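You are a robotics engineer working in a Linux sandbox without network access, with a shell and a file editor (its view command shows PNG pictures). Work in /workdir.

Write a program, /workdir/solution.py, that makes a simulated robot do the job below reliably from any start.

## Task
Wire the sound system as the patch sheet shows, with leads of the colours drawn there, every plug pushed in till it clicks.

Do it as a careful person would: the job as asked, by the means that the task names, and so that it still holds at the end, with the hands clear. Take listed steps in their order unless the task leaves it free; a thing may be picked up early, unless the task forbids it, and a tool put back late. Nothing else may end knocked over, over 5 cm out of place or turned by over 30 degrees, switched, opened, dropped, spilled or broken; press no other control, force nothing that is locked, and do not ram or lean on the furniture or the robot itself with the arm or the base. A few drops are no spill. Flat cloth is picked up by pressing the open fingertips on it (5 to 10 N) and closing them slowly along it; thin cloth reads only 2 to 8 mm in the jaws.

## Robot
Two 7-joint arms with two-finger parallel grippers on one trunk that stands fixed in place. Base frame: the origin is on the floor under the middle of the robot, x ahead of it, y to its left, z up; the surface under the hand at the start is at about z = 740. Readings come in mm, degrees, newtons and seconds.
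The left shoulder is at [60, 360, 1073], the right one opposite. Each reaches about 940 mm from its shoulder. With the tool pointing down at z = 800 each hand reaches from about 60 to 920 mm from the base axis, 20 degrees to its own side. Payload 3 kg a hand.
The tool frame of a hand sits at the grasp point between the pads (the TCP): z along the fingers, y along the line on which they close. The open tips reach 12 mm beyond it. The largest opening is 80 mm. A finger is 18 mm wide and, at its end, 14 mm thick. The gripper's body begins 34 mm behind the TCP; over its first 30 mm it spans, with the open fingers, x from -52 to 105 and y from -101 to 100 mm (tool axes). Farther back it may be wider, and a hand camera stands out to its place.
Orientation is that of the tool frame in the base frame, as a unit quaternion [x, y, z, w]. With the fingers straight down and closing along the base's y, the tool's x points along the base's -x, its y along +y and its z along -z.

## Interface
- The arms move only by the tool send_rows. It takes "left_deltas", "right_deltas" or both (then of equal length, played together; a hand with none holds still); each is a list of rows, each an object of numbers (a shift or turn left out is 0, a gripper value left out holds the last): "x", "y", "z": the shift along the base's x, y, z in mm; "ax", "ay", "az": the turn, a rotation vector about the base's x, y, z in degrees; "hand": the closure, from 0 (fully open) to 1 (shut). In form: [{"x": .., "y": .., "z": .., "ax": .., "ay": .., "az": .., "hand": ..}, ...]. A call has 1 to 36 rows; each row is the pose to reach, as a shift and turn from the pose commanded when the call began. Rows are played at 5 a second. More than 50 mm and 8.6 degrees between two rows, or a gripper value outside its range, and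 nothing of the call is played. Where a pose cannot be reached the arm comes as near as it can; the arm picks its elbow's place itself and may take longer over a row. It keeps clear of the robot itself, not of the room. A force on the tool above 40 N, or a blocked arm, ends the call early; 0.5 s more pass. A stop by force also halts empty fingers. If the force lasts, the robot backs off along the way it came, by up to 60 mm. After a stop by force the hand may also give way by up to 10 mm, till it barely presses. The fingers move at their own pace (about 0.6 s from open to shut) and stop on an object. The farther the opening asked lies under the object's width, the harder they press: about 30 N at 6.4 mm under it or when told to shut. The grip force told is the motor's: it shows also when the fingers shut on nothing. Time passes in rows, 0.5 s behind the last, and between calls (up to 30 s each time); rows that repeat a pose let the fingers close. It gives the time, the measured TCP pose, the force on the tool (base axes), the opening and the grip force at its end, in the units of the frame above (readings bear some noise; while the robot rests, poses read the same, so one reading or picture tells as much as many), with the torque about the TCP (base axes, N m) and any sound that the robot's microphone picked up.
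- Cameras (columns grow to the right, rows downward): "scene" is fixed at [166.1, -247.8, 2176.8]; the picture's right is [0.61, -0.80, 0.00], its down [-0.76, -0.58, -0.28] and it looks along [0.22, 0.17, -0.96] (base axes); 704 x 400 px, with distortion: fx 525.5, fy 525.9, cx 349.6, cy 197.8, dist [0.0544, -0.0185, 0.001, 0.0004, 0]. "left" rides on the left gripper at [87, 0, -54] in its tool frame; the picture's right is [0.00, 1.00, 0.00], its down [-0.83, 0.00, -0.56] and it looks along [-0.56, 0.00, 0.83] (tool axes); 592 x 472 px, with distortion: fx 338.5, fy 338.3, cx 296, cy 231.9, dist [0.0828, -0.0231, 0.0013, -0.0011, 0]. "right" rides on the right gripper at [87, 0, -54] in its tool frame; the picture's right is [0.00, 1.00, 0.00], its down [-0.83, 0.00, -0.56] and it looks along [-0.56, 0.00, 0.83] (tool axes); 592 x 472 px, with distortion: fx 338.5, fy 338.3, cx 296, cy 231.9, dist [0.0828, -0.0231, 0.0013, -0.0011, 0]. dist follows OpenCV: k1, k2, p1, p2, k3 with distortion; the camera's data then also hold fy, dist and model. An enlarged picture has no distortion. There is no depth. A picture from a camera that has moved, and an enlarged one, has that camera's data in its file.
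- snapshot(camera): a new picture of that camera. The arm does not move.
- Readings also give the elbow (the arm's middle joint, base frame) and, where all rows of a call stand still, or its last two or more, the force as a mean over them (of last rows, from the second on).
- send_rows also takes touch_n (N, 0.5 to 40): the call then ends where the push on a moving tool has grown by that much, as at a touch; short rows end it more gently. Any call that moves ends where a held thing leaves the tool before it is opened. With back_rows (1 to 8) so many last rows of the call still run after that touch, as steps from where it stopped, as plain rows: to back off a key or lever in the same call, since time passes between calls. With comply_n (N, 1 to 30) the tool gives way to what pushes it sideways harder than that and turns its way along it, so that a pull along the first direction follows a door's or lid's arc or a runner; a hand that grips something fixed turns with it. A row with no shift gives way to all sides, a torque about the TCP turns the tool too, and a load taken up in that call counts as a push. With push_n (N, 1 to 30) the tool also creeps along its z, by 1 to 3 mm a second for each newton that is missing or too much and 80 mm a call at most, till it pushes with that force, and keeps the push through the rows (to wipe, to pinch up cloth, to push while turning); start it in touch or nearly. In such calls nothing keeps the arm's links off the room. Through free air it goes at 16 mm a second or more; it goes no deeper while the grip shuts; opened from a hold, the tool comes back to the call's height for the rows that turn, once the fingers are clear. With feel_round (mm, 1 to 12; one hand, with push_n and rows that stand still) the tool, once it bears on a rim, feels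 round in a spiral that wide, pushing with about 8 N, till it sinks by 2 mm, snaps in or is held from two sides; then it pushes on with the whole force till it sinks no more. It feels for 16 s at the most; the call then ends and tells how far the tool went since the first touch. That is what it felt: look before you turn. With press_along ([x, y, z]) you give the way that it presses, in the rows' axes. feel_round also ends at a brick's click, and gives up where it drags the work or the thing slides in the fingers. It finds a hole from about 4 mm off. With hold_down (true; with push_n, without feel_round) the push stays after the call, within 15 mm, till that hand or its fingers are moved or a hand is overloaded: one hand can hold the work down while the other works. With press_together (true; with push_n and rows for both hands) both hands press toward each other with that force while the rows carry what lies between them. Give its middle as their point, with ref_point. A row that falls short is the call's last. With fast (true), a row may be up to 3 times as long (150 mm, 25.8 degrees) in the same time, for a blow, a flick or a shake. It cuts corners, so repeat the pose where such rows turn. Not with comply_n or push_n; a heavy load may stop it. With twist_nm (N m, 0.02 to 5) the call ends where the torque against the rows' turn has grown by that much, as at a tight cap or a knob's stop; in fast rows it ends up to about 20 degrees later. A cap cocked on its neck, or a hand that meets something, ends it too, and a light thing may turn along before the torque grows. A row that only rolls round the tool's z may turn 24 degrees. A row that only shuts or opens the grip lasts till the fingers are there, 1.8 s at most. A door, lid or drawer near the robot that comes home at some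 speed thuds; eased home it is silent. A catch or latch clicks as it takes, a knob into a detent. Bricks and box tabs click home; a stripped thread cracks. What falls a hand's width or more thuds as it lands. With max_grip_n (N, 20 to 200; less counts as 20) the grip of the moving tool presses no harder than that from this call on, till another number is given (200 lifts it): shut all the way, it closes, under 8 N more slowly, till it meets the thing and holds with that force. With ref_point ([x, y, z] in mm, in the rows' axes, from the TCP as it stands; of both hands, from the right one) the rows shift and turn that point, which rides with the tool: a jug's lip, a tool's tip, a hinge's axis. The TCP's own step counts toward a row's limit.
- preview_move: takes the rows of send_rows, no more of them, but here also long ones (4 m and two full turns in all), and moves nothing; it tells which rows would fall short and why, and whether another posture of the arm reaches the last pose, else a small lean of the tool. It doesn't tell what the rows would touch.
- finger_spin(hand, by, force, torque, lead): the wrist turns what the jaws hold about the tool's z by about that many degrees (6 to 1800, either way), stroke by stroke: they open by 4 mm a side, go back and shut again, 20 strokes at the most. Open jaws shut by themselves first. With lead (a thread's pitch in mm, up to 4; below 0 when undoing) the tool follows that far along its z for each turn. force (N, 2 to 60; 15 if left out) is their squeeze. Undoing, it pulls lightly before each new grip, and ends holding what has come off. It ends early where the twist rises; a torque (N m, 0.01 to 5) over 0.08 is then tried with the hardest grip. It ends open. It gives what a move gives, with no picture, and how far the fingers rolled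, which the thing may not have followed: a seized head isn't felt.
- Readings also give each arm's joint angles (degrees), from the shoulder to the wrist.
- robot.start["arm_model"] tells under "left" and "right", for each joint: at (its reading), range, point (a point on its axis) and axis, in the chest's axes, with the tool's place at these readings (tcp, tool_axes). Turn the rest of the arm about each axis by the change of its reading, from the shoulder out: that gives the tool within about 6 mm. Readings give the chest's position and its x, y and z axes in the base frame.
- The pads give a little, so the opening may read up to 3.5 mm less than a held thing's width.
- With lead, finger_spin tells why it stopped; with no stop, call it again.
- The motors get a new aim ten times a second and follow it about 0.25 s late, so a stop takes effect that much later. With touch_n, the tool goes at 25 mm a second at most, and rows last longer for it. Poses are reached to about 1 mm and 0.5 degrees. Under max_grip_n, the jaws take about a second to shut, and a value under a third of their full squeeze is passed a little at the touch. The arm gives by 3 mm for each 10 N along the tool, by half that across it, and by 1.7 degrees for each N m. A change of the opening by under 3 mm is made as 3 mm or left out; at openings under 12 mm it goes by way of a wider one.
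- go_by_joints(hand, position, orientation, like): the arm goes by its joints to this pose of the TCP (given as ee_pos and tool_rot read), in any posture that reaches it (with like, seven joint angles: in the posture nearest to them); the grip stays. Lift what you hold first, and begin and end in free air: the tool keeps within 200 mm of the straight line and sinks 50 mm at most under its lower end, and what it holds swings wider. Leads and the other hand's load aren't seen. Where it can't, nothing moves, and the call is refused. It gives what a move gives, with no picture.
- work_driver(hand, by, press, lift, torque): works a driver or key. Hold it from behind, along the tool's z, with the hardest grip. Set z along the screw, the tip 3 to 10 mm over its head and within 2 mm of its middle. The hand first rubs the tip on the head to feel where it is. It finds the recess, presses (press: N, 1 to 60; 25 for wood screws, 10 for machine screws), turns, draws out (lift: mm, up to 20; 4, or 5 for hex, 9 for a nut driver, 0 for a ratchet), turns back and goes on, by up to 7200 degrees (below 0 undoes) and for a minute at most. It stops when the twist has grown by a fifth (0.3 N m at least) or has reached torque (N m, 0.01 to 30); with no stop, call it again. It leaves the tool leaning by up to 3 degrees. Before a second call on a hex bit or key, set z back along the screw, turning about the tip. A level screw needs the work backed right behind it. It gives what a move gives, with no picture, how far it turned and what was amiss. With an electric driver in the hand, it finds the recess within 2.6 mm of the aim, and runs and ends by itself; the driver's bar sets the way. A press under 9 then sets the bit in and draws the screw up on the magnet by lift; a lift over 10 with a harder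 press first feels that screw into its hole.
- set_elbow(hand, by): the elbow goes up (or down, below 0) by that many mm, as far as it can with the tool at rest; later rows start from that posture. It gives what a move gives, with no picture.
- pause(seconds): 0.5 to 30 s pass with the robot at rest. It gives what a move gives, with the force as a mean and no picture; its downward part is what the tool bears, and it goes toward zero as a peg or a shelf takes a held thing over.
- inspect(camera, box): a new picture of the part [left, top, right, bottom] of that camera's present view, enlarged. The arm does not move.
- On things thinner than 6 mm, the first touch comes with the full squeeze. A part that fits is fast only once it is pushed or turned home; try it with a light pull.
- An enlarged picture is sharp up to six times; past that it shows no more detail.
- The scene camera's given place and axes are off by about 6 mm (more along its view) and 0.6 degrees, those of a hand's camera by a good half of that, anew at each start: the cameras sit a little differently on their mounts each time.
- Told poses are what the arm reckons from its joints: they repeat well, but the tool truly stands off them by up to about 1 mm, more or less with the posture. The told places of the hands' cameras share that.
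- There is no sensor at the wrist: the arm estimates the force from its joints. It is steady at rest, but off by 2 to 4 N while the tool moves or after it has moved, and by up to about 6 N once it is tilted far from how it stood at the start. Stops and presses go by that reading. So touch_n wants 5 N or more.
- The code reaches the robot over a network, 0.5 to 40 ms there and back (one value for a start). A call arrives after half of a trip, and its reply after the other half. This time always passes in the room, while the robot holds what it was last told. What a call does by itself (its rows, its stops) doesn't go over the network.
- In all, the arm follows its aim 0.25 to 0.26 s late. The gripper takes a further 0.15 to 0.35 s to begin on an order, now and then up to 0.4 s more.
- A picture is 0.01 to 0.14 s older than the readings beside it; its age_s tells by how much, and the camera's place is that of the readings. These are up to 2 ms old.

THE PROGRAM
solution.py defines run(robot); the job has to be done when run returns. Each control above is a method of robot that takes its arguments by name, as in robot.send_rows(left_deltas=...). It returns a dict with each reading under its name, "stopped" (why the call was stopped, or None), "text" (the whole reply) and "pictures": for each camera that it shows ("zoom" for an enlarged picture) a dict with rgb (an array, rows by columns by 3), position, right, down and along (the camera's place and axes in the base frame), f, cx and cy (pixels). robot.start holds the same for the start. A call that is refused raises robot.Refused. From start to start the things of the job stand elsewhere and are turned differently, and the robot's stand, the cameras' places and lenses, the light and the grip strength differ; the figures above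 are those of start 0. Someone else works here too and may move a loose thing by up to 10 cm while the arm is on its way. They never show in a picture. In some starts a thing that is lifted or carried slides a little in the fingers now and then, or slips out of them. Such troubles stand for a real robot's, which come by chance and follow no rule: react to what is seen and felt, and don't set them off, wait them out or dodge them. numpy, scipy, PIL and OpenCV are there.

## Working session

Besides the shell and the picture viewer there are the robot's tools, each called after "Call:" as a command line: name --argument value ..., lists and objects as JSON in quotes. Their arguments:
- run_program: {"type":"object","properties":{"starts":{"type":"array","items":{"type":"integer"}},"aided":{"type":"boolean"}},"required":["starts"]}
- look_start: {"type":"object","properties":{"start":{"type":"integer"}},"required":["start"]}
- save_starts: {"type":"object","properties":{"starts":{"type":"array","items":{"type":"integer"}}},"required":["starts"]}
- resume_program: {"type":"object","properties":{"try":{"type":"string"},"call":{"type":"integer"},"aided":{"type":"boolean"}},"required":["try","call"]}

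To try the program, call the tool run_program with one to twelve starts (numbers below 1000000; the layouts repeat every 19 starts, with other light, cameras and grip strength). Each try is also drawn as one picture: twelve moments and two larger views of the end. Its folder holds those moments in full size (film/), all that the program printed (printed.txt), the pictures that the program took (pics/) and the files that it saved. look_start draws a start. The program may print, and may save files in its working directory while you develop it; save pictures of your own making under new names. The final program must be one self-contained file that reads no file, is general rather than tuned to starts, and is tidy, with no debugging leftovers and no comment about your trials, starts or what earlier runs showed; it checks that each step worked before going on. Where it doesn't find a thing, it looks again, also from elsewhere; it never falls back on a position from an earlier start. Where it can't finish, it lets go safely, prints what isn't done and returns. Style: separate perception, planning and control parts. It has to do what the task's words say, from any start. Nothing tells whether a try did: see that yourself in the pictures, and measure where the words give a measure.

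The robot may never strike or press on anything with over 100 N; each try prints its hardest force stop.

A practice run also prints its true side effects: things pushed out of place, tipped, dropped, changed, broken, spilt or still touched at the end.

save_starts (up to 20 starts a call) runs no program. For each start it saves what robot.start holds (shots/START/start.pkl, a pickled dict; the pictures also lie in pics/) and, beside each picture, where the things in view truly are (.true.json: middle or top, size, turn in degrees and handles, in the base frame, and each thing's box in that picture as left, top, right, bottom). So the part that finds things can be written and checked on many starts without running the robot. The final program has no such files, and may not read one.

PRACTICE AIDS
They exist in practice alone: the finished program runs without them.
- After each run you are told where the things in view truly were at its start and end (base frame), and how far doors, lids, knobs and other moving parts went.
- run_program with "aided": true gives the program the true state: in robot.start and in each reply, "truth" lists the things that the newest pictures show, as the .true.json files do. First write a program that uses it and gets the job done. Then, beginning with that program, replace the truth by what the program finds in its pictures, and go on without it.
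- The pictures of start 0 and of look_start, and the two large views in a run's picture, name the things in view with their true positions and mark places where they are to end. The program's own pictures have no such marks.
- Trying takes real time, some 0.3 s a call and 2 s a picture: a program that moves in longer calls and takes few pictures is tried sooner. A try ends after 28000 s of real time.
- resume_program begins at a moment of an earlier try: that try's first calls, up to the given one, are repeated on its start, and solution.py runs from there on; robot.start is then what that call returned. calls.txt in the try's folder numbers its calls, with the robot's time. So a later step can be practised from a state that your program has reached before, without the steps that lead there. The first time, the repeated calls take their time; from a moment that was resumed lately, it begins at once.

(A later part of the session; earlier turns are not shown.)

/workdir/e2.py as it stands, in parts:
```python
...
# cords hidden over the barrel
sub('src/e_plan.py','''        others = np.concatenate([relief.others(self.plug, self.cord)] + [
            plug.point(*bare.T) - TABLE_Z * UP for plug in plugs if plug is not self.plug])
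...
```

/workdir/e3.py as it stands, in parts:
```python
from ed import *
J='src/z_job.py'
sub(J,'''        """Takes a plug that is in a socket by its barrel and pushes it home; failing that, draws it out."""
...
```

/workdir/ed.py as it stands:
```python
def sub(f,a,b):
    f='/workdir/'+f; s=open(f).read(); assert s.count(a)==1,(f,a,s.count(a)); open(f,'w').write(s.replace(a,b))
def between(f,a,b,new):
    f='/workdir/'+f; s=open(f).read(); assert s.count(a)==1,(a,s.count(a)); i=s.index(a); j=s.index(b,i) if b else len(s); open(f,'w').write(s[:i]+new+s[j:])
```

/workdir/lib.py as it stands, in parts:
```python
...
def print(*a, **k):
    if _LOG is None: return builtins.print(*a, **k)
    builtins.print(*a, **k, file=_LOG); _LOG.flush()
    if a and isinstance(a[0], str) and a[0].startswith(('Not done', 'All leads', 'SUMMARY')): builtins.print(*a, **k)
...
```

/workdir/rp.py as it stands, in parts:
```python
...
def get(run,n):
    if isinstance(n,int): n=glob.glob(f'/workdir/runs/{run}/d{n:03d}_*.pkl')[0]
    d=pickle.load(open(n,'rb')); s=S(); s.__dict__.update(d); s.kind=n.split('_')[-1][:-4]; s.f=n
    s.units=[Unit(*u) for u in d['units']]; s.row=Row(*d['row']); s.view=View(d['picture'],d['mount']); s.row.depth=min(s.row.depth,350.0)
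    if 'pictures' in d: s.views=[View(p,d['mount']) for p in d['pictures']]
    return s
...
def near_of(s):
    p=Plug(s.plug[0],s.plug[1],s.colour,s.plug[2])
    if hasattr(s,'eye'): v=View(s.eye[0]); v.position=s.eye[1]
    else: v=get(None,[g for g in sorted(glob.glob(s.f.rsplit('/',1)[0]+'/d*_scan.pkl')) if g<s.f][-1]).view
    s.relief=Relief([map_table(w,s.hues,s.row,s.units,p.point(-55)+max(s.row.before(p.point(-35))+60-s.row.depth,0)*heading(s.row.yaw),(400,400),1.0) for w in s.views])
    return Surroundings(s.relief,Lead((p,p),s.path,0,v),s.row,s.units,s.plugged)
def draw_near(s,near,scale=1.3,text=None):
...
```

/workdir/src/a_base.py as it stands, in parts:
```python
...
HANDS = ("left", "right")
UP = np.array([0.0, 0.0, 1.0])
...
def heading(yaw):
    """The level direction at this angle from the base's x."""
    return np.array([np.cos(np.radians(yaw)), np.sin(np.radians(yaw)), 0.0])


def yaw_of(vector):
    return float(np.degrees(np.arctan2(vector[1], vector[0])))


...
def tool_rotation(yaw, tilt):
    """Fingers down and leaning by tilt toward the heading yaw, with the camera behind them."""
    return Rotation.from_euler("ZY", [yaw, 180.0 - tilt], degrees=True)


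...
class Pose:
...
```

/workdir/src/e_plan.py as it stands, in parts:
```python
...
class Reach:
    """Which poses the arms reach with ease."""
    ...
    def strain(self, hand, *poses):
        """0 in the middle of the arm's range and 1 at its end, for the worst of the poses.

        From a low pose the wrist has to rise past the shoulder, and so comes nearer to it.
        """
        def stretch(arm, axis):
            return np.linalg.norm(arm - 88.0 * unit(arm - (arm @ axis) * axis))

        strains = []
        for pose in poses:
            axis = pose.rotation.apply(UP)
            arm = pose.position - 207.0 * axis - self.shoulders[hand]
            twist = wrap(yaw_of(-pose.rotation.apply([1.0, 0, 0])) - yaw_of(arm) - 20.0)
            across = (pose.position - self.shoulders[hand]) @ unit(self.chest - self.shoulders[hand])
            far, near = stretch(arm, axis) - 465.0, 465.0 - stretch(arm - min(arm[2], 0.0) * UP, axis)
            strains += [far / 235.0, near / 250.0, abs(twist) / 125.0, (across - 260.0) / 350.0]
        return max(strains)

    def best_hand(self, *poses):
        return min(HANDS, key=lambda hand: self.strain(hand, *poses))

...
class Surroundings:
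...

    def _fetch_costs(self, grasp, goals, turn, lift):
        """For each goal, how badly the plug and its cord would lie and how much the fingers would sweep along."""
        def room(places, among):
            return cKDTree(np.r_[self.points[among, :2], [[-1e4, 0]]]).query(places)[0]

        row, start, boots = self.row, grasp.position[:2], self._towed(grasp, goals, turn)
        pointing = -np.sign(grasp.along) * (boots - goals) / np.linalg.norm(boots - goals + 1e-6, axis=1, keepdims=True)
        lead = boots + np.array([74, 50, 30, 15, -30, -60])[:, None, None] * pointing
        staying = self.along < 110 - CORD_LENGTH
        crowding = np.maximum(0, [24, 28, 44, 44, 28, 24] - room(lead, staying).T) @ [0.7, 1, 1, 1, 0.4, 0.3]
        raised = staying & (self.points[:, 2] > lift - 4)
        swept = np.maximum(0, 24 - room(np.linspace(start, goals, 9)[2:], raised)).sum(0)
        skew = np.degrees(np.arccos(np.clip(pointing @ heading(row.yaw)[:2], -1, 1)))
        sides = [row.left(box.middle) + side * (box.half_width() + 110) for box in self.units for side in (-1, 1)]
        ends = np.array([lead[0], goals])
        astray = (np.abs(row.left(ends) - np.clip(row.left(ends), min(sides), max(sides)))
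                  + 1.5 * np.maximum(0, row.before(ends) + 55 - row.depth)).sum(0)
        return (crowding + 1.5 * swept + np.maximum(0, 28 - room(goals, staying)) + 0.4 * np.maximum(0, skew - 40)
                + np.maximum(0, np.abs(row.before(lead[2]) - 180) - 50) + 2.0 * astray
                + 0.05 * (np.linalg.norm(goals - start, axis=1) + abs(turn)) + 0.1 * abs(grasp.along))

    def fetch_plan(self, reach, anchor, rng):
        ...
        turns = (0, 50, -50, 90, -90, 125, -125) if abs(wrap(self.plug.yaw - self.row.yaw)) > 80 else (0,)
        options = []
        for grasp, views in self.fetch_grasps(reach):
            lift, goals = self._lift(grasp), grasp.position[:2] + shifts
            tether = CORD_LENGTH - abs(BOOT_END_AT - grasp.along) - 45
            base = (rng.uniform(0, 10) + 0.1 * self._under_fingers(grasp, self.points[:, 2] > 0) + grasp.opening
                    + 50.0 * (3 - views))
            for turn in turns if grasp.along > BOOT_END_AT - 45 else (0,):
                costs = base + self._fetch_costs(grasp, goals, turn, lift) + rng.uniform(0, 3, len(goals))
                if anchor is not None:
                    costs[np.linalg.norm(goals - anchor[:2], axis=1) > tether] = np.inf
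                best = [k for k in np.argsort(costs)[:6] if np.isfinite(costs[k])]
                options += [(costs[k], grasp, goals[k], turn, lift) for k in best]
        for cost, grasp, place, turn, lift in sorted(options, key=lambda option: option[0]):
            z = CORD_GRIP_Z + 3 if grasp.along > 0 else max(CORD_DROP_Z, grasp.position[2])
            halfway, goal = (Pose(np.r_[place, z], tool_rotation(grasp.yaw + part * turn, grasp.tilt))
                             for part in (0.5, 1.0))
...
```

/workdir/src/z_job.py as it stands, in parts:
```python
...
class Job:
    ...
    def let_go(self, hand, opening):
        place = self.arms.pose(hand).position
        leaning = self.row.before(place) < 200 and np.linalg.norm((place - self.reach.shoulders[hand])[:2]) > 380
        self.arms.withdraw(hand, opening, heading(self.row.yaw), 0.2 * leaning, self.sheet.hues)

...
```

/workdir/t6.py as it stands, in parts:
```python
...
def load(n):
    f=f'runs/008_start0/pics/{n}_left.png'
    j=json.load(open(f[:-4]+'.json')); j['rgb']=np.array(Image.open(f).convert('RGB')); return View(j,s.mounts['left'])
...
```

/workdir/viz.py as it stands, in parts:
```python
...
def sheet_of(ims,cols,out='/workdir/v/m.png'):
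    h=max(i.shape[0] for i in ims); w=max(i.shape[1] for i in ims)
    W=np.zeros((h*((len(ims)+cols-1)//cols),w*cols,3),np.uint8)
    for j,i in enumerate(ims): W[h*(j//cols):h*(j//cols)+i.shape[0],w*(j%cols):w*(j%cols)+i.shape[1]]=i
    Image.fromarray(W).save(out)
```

```bash
cd /workdir && cat > t19.py <<'E'
import re,glob,numpy as np
out=[]
for f in sorted(glob.glob('runs/01[369]_*/log.txt')+glob.glob('runs/02[67]_*/log.txt')+glob.glob('runs/038_*/log.txt')):
    L=[]
    for l in open(f):
        m=re.match(r'   t(\S+) (.) n\d+ \[(.*?)\] e\[(.*?)\] r\[(.*?)\].* w(\S+) j\[(.*?)\]',l)
        if m: L.append((float(m[1]),m[2],np.array(m[3].split(),float),float(m[6]),np.array(m[7].split(','),int)))
    for k,(t,h,p,w,j) in enumerate(L[:-3]):
        if 11<w<18 and p[2]<760 and L[k-1][3]>20:
            sh=np.array([60,360 if h=='l' else -360]); r=np.linalg.norm(p[:2]-sh)
            seq=[x for x in L[k-3:k+4]]
            if max(abs(x[4][4]) for x in seq)>75 or r<385:
                out.append((r,f[5:-8],h,p[:2],' '.join(f'{x[2][2]:.0f}:{x[4][3]}/{x[4][4]}/{x[4][5]}' for x in seq if x is not L[k-1])))
for o in sorted(out,key=lambda o:o[0]): print(round(o[0]),*o[1:])
E
python3 t19.py
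```

```text
330 026_start134 l [389.2 334.8] 872:174/39/8 804:155/112/-4 754:148/134/4 822:146/32/7 792:142/37/4 792:134/33/12
331 013_start96 l [390.  336.7] 872:174/38/8 804:156/112/-4 754:148/134/4 822:146/32/7 793:142/37/4 793:135/33/11
331 016_start115 l [390.4 333.4] 872:174/36/7 804:156/111/-3 754:148/133/4 822:146/35/7 792:142/40/5 792:133/35/13
332 038_start172 l [390.6 334.9] 872:172/51/10 804:153/118/-6 754:148/136/3 822:120/126/-31 792:116/122/-31 792:101/143/-34
334 016_start109 r [ 365.3 -224. ] 872:166/-14/28 804:165/-4/14 754:161/25/5 822:144/86/34 793:139/91/35 793:132/86/38
336 019_start118 r [ 384.3 -271.8] 872:166/-13/26 804:165/-9/11 754:162/13/2 822:150/34/3 792:143/54/4 792:137/48/10
342 038_start166 r [ 389.6 -270. ] 872:166/-20/26 804:159/66/27 754:154/79/23 822:146/66/13 793:140/77/16 793:133/68/23
348 013_start99 r [ 384.3 -234.3] 872:164/-4/27 804:163/-1/14 754:159/24/6 822:150/33/4 793:143/50/4 793:137/46/10
350 038_start175 r [ 380.2 -218.6] 872:164/-2/27 804:162/0/14 754:159/24/6 822:150/32/4 793:144/50/4 793:137/46/10
352 026_start128 r [ 372.6 -198.2] 872:162/-14/29 804:162/2/15 754:158/27/8 822:149/40/5 793:142/56/5 793:135/46/15
354 013_start103 l [401.9 269.1] 771:150/111/4 771:150/111/4 754:148/117/6 758:150/117/7 822:142/40/10 793:138/45/8
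354 019_start122 l [402.  268.7] 771:152/108/9 771:152/108/9 754:150/114/11 758:151/114/11 822:141/50/13 792:136/57/12
355 027_start141 l [402.8 266.3] 771:150/110/4 771:150/110/4 754:148/117/6 758:149/114/6 822:142/40/11 792:137/45/9
358 027_start155 r [ 407.3 -274.4] 872:165/-52/20 804:160/-69/5 754:150/-100/5 822:129/-50/24 793:124/-55/23 793:118/-51/26
359 027_start139 l [416.5 315.1] 872:164/-42/21 804:161/-52/6 754:159/-39/-7 822:147/-20/5 792:143/-21/3 792:135/-17/10
366 027_start140 r [ 405.8 -238.8] 872:169/15/6 804:167/11/-9 754:163/11/-19 822:152/11/2 791:147/11/-1 791:139/9/8
367 019_start121 r [ 406.3 -237.9] 872:169/18/6 804:167/13/-9 754:163/12/-19 822:152/12/2 793:148/12/-1 793:140/11/5
367 019_start126 l [421.  291.2] 872:169/1/6 804:156/89/3 754:147/113/8 822:142/47/12 793:137/52/11 793:130/48/17
368 026_start137 r [ 405.6 -232.5] 872:160/-20/28 804:158/37/18 754:153/48/11 822:150/32/4 792:143/53/4 792:137/45/13
372 013_start105 l [426.2 422.9] 771:158/58/-20 771:158/58/-20 754:157/54/-24 758:157/56/-23 822:148/31/5 793:144/35/3
372 027_start143 l [426.5 423.2] 771:152/-106/24 771:152/-106/24 754:150/-110/26 758:151/-109/26 822:142/-83/32 792:137/-88/33
373 019_start124 l [427.3 422.4] 771:151/-104/21 771:151/-104/21 754:150/-108/23 759:150/-108/23 822:142/-81/30 793:137/-87/31
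373 016_start110 r [ 421.1 -265.8] 872:164/40/15 804:159/60/1 754:154/64/-15 822:124/21/18 793:120/23/17 793:112/22/22
375 016_start111 l [429.5 293.8] 872:162/-32/22 804:157/-55/12 754:155/-49/-1 822:149/-25/5 793:145/-26/2 793:138/-22/8
376 016_start107 r [ 435.6 -348.3] 872:168/7/7 804:157/73/-5 754:143/121/0 822:131/30/17 794:127/33/15 794:120/31/20
377 027_start145 l [427.2 276.2] 771:148/108/2 771:148/108/2 754:145/115/4 759:146/114/5 822:144/42/10 793:139/47/9
377 016_start108 r [ 433.9 -309.2] 771:156/22/8 771:156/22/8 754:156/21/5 759:155/20/7 822:109/10/25 793:104/11/24
377 019_start120 l [409.7 218.2] 771:148/-104/2 771:148/-104/2 754:146/-110/7 822:146/-52/9 792:141/-59/8 792:134/-48/14
378 038_start169 l [435.2 408.3] 771:154/61/4 771:154/61/4 754:152/64/0 758:154/70/-1 822:132/22/12 792:128/24/11
379 016_start101 l [411.4 217.8] 771:147/-105/-1 771:147/-105/-1 754:145/-110/5 822:146/-50/9 792:141/-57/7 792:134/-47/14
380 016_start112 l [435.5 418.6] 771:154/55/4 771:154/55/4 754:153/58/1 758:154/60/0 822:132/21/12 792:127/22/11
380 019_start108 r [ 437.3 -313.3] 771:157/30/4 771:157/30/4 754:156/29/1 759:155/27/3 822:109/11/25 793:104/12/24
380 027_start145 r [ 438.5 -395.7] 872:167/14/7 804:155/81/0 754:145/113/3 822:131/32/17 793:127/34/16 793:120/32/20
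380 013_start98 r [ 433.7 -288.4] 872:162/43/20 804:161/34/2 754:158/30/-8 822:132/12/15 793:128/15/13 793:122/14/17
381 019_start126 r [ 439.  -395.6] 872:166/13/8 804:155/81/0 754:144/114/2 822:131/31/17 793:127/34/15 793:119/32/22
381 038_start164 r [ 439.5 -396.2] 872:166/13/7 804:155/80/0 754:144/112/3 822:131/31/17 792:127/34/16 792:119/32/22
382 026_start131 l [439.4 408.2] 771:154/63/1 771:154/63/1 754:151/67/-2 758:153/72/-5 822:133/22/12 792:128/24/10
385 016_start107 r [ 440.3 -300.6] 872:159/-29/25 804:156/-48/15 754:154/-36/3 822:152/-19/2 793:147/-20/-1 793:140/-18/5
397 027_start155 r [ 414.2 -180. ] 872:162/-23/12 804:153/-74/9 754:145/-96/10 822:151/-50/5 793:145/-59/4 793:140/-49/9
416 019_start117 r [ 474.2 -393.4] 872:160/-20/10 804:151/-68/5 754:142/-95/4 822:151/-52/5 792:145/-62/3 792:139/-53/9
416 013_start98 r [ 474.6 -390.3] 872:160/-21/10 804:152/-64/3 754:142/-92/-2 822:152/-45/3 793:146/-53/1 793:136/-40/14
416 038_start174 r [ 474.8 -389.8] 872:160/-18/10 804:151/-69/5 754:143/-95/5 822:151/-53/6 793:145/-63/4 793:135/-47/17
418 027_start139 r [ 460.6 -241.2] 872:159/-23/11 804:151/-68/6 754:142/-92/4 822:130/-48/22 793:125/-52/21 793:118/-45/27
418 016_start101 r [ 461.1 -241. ] 872:159/-24/11 804:150/-70/6 754:142/-94/5 822:129/-50/23 792:125/-54/22 792:118/-47/26
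424 027_start146 r [ 480.  -298.7] 872:158/-17/10 804:152/-58/2 754:143/-79/-10 822:132/-34/14 792:128/-37/12 792:119/-33/19
432 027_start139 r [ 445.3 -164.7] 771:145/-74/7 771:145/-74/7 754:142/-80/6 759:142/-76/6 822:142/-46/12 793:137/-51/10
432 016_start101 r [ 445.7 -165. ] 771:145/-72/6 771:145/-72/6 754:142/-79/6 759:142/-75/7 822:141/-45/12 793:137/-50/10
447 019_start121 r [ 506.5 -348.2] 771:144/69/0 771:144/68/0 754:141/74/-2 758:143/116/-2 822:137/28/13 792:133/32/11
447 027_start140 r [ 507.  -349.7] 771:143/70/1 771:143/70/1 754:141/76/-1 758:144/112/-1 822:137/27/13 793:133/33/11
476 026_start134 r [ 524.  -253.4] 771:136/-87/6 771:136/-87/6 754:134/-92/6 759:135/-90/8 822:123/-59/26 793:119/-63/26
538 019_start108 l [499.5  50. ] 872:134/43/25 804:130/65/25 754:125/78/27 822:114/64/37 792:109/67/37 792:102/65/41
```

```bash
cd /workdir && cp -r src src_v7 && cat > /tmp/e.py <<'E'
import sys; sys.path.insert(0,'/workdir')
from ed import *
e='src/e_plan.py'
sub(e,'''        From a low pose the wrist has to rise past the shoulder, and so comes nearer to it.
''','''        From a low pose the wrist has to rise past the shoulder, and so comes nearer to it. There it may
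        flip over, the sooner the more the fingers lean outward.
''')
sub(e,'''            far, near = stretch(arm, axis) - 465.0, 465.0 - stretch(arm - min(arm[2], 0.0) * UP, axis)
            strains += [far / 235.0, near / 250.0, abs(twist) / 125.0, (across - 260.0) / 350.0]
''','''            near = stretch(arm - min(arm[2], 0.0) * UP, axis) - 80.0 * max(axis @ heading(yaw_of(arm)), 0.0)
            strains += [(stretch(arm, axis) - 465.0) / 235.0, (465.0 - near) / 250.0, abs(twist) / 125.0,
                        (across - 260.0) / 350.0]
''')
sub(e,'''    def best_hand(self''','''    def from_shoulders(self, places):
        """How far the places lie from the nearer shoulder, seen from above."""
        return np.min([np.linalg.norm(places[..., :2] - shoulder[:2], axis=-1) for shoulder in self.shoulders.values()], 0)

    def best_hand(self'''.replace('return np.min([np.linalg.norm(places[..., :2] - shoulder[:2], axis=-1) for shoulder in self.shoulders.values()], 0)','return np.min([np.linalg.norm(places[..., :2] - self.shoulders[hand][:2], axis=-1) for hand in HANDS], 0)'))
sub(e,'def _fetch_costs(self, grasp, goals, turn, lift):','def _fetch_costs(self, reach, grasp, goals, turn, lift):')
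sub(e,'self._fetch_costs(grasp, goals, turn, lift)','self._fetch_costs(reach, grasp, goals, turn, lift)')
sub(e,'''                + 0.05 * (np.linalg.norm(goals - start, axis=1)''','''                + np.maximum(0, 390 - reach.from_shoulders(lead[2]))
                + 0.05 * (np.linalg.norm(goals - start, axis=1)''')
sub('src/z_job.py','np.linalg.norm((place - self.reach.shoulders[hand])[:2]) > 380','self.reach.from_shoulders(place) > 380')
E
python3 /tmp/e.py; python3 build.py lib; python3 build.py; cat > /tmp/c.py <<'E'
import sys; sys.path.insert(0,'/workdir')
from rp import *
import glob
ims=[]
for run,lay in (('038_start172',1),('026_start134',1),('027_start145',12)):
  for f in sorted(glob.glob(f'/workdir/runs/{run}/d*_close.pkl'))[:6]:
    s=get(None,f)
    if np.linalg.norm(s.plug[0][:2]-[60,360])>385: continue
    near=near_of(s)
    reach=Reach(pickle.load(open(f"/workdir/shots/{lay}/start.pkl",'rb')))
    gp=Pose(np.r_[near.plug.position[:2],754.5],tool_rotation(near.plug.yaw,12))
    print(f[-28:],near.plug.position.round(),[round(reach.strain(h,gp),3) for h in HANDS])
    ims.append(draw_near(s,near,text=f[-20:]))
sheet_of(ims,2)
E
python3 /tmp/c.py
```

```text
/038_start172/d008_close.pkl [393. 334. 746.] [np.float64(1.102), np.float64(1.058)]
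/026_start134/d008_close.pkl [391. 334. 746.] [np.float64(1.108), np.float64(1.058)]
/027_start145/d017_close.pkl [435. 273. 746.] [np.float64(0.9), np.float64(0.865)]
```

View /workdir/v/m.png

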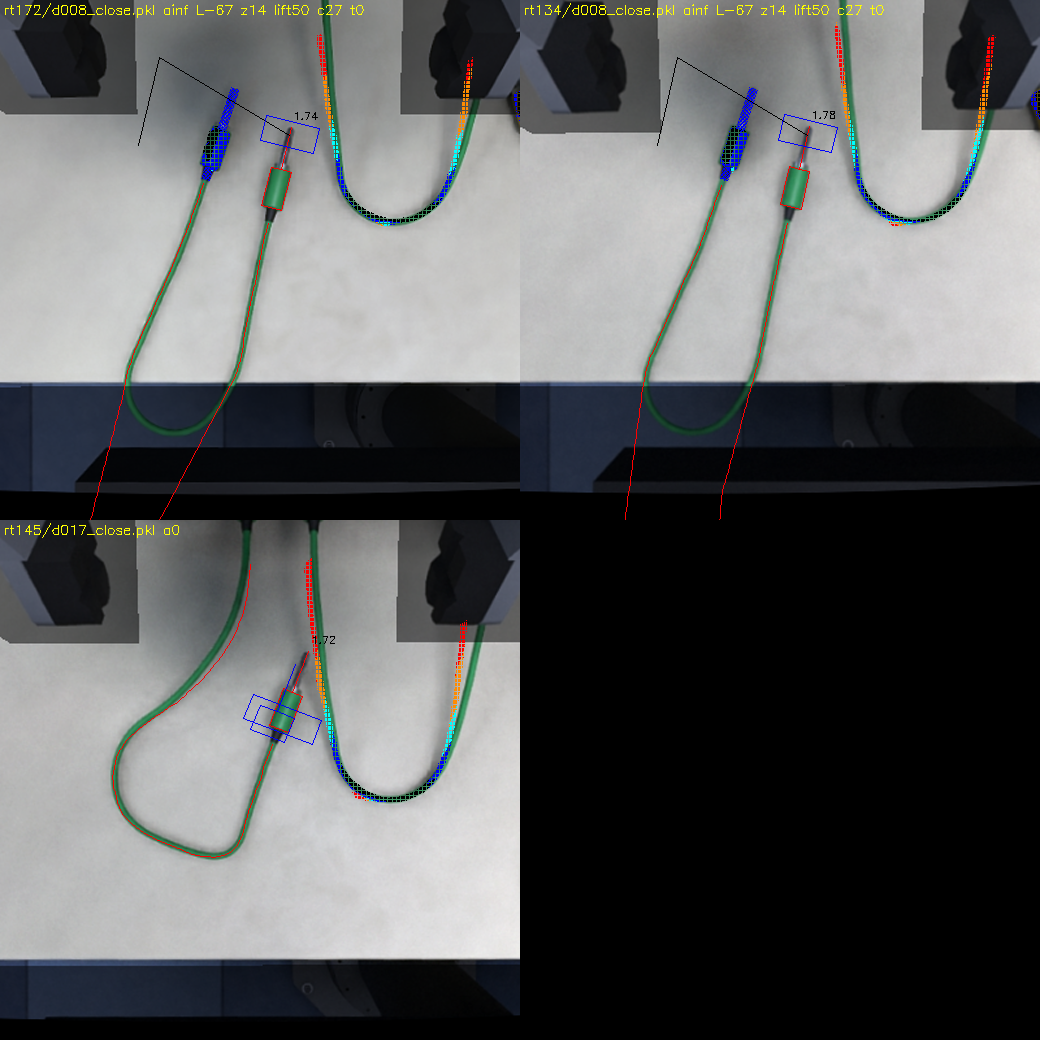

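```bash
cd /workdir && cat > t20.py <<'E'
import re,glob,numpy as np
out=[]
for f in sorted(glob.glob('runs/0[1-4]*_*/log.txt')):
    for l in open(f):
        m=re.match(r'   t(\S+) (.) n\d+ \[(.*?)\] e\[(.*?)\] r\[(.*?)\].* w(\S+) j\[(.*?)\]',l)
        if not m: continue
        p=np.array(m[3].split(),float); e=np.array(m[4].split(),float); s=1 if m[2]=='l' else -1
        a=((p[0]-60)*-0.164+(p[1]-360*s)*-s*0.986-260)/350
        if p[2]<900 and a>0.55: out.append((round(a,2),f[5:-8],m[2],p.round(),round(np.linalg.norm(e),1),m[7]))
seen=set()
for o in sorted(out,key=lambda o:-o[0]):
    if o[1] not in seen: seen.add(o[1]); print(*o)
E
python3 t20.py | head -12; grep -l "across\|preview_move" e*.py p*.py t*.py | head
```

```text
1.06 010_start1 r [390. 336. 872.] 0.4 66, 53, 2, 67, -16, 59, 89
1.02 038_start175 l [ 391. -320.  872.] 0.5 49, 48, 18, 81, -6, 44, -44
1.0 019_start117 l [ 447. -322.  872.] 0.8 48, 60, 23, 59, -26, 64, 72
0.99 019_start118 l [ 310. -297.  803.] 0.5 76, 48, -7, 87, 2, 47, 110
0.99 026_start136 l [ 452. -319.  872.] 1.2 43, 62, 32, 58, -35, 66, 73
0.98 016_start107 r [293. 290. 764.] 0.9 62, 49, 9, 94, -15, 35, 42
0.98 016_start110 l [ 453. -319.  803.] 0.7 51, 63, 14, 61, -12, 54, -36
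0.98 027_start145 r [310. 293. 764.] 0.6 61, 50, 9, 91, -16, 36, 45
0.97 012_start12 r [291. 287. 763.] 0.8 62, 49, 9, 95, -15, 34, 41
0.95 025_start118 l [ 360. -292.  872.] 0.8 67, 40, -4, 93, 17, 41, -60
0.94 013_start101 l [ 286. -274.  872.] 0.5 90, 36, -22, 102, 19, 41, -11
0.94 019_start126 r [294. 275. 763.] 0.4 62, 47, 9, 97, -16, 33, 46
e2.py
p2.py
```

```bash
cd /workdir && python3 - <<'E'
from ed import *
sub('src/e_plan.py','''(465.0 - near) / 250.0, abs(twist) / 125.0,
                        (across - 260.0) / 350.0]''','''(360.0 - near) / 150.0, abs(twist) / 125.0,
                        (across - 270.0) / 350.0]''')
E
python3 build.py lib; python3 build.py; python3 /tmp/c.py
```

```text
/038_start172/d008_close.pkl [393. 334. 746.] [np.float64(1.137), np.float64(1.029)]
/026_start134/d008_close.pkl [391. 334. 746.] [np.float64(1.147), np.float64(1.029)]
/027_start145/d017_close.pkl [435. 273. 746.] [np.float64(0.8), np.float64(0.837)]
```

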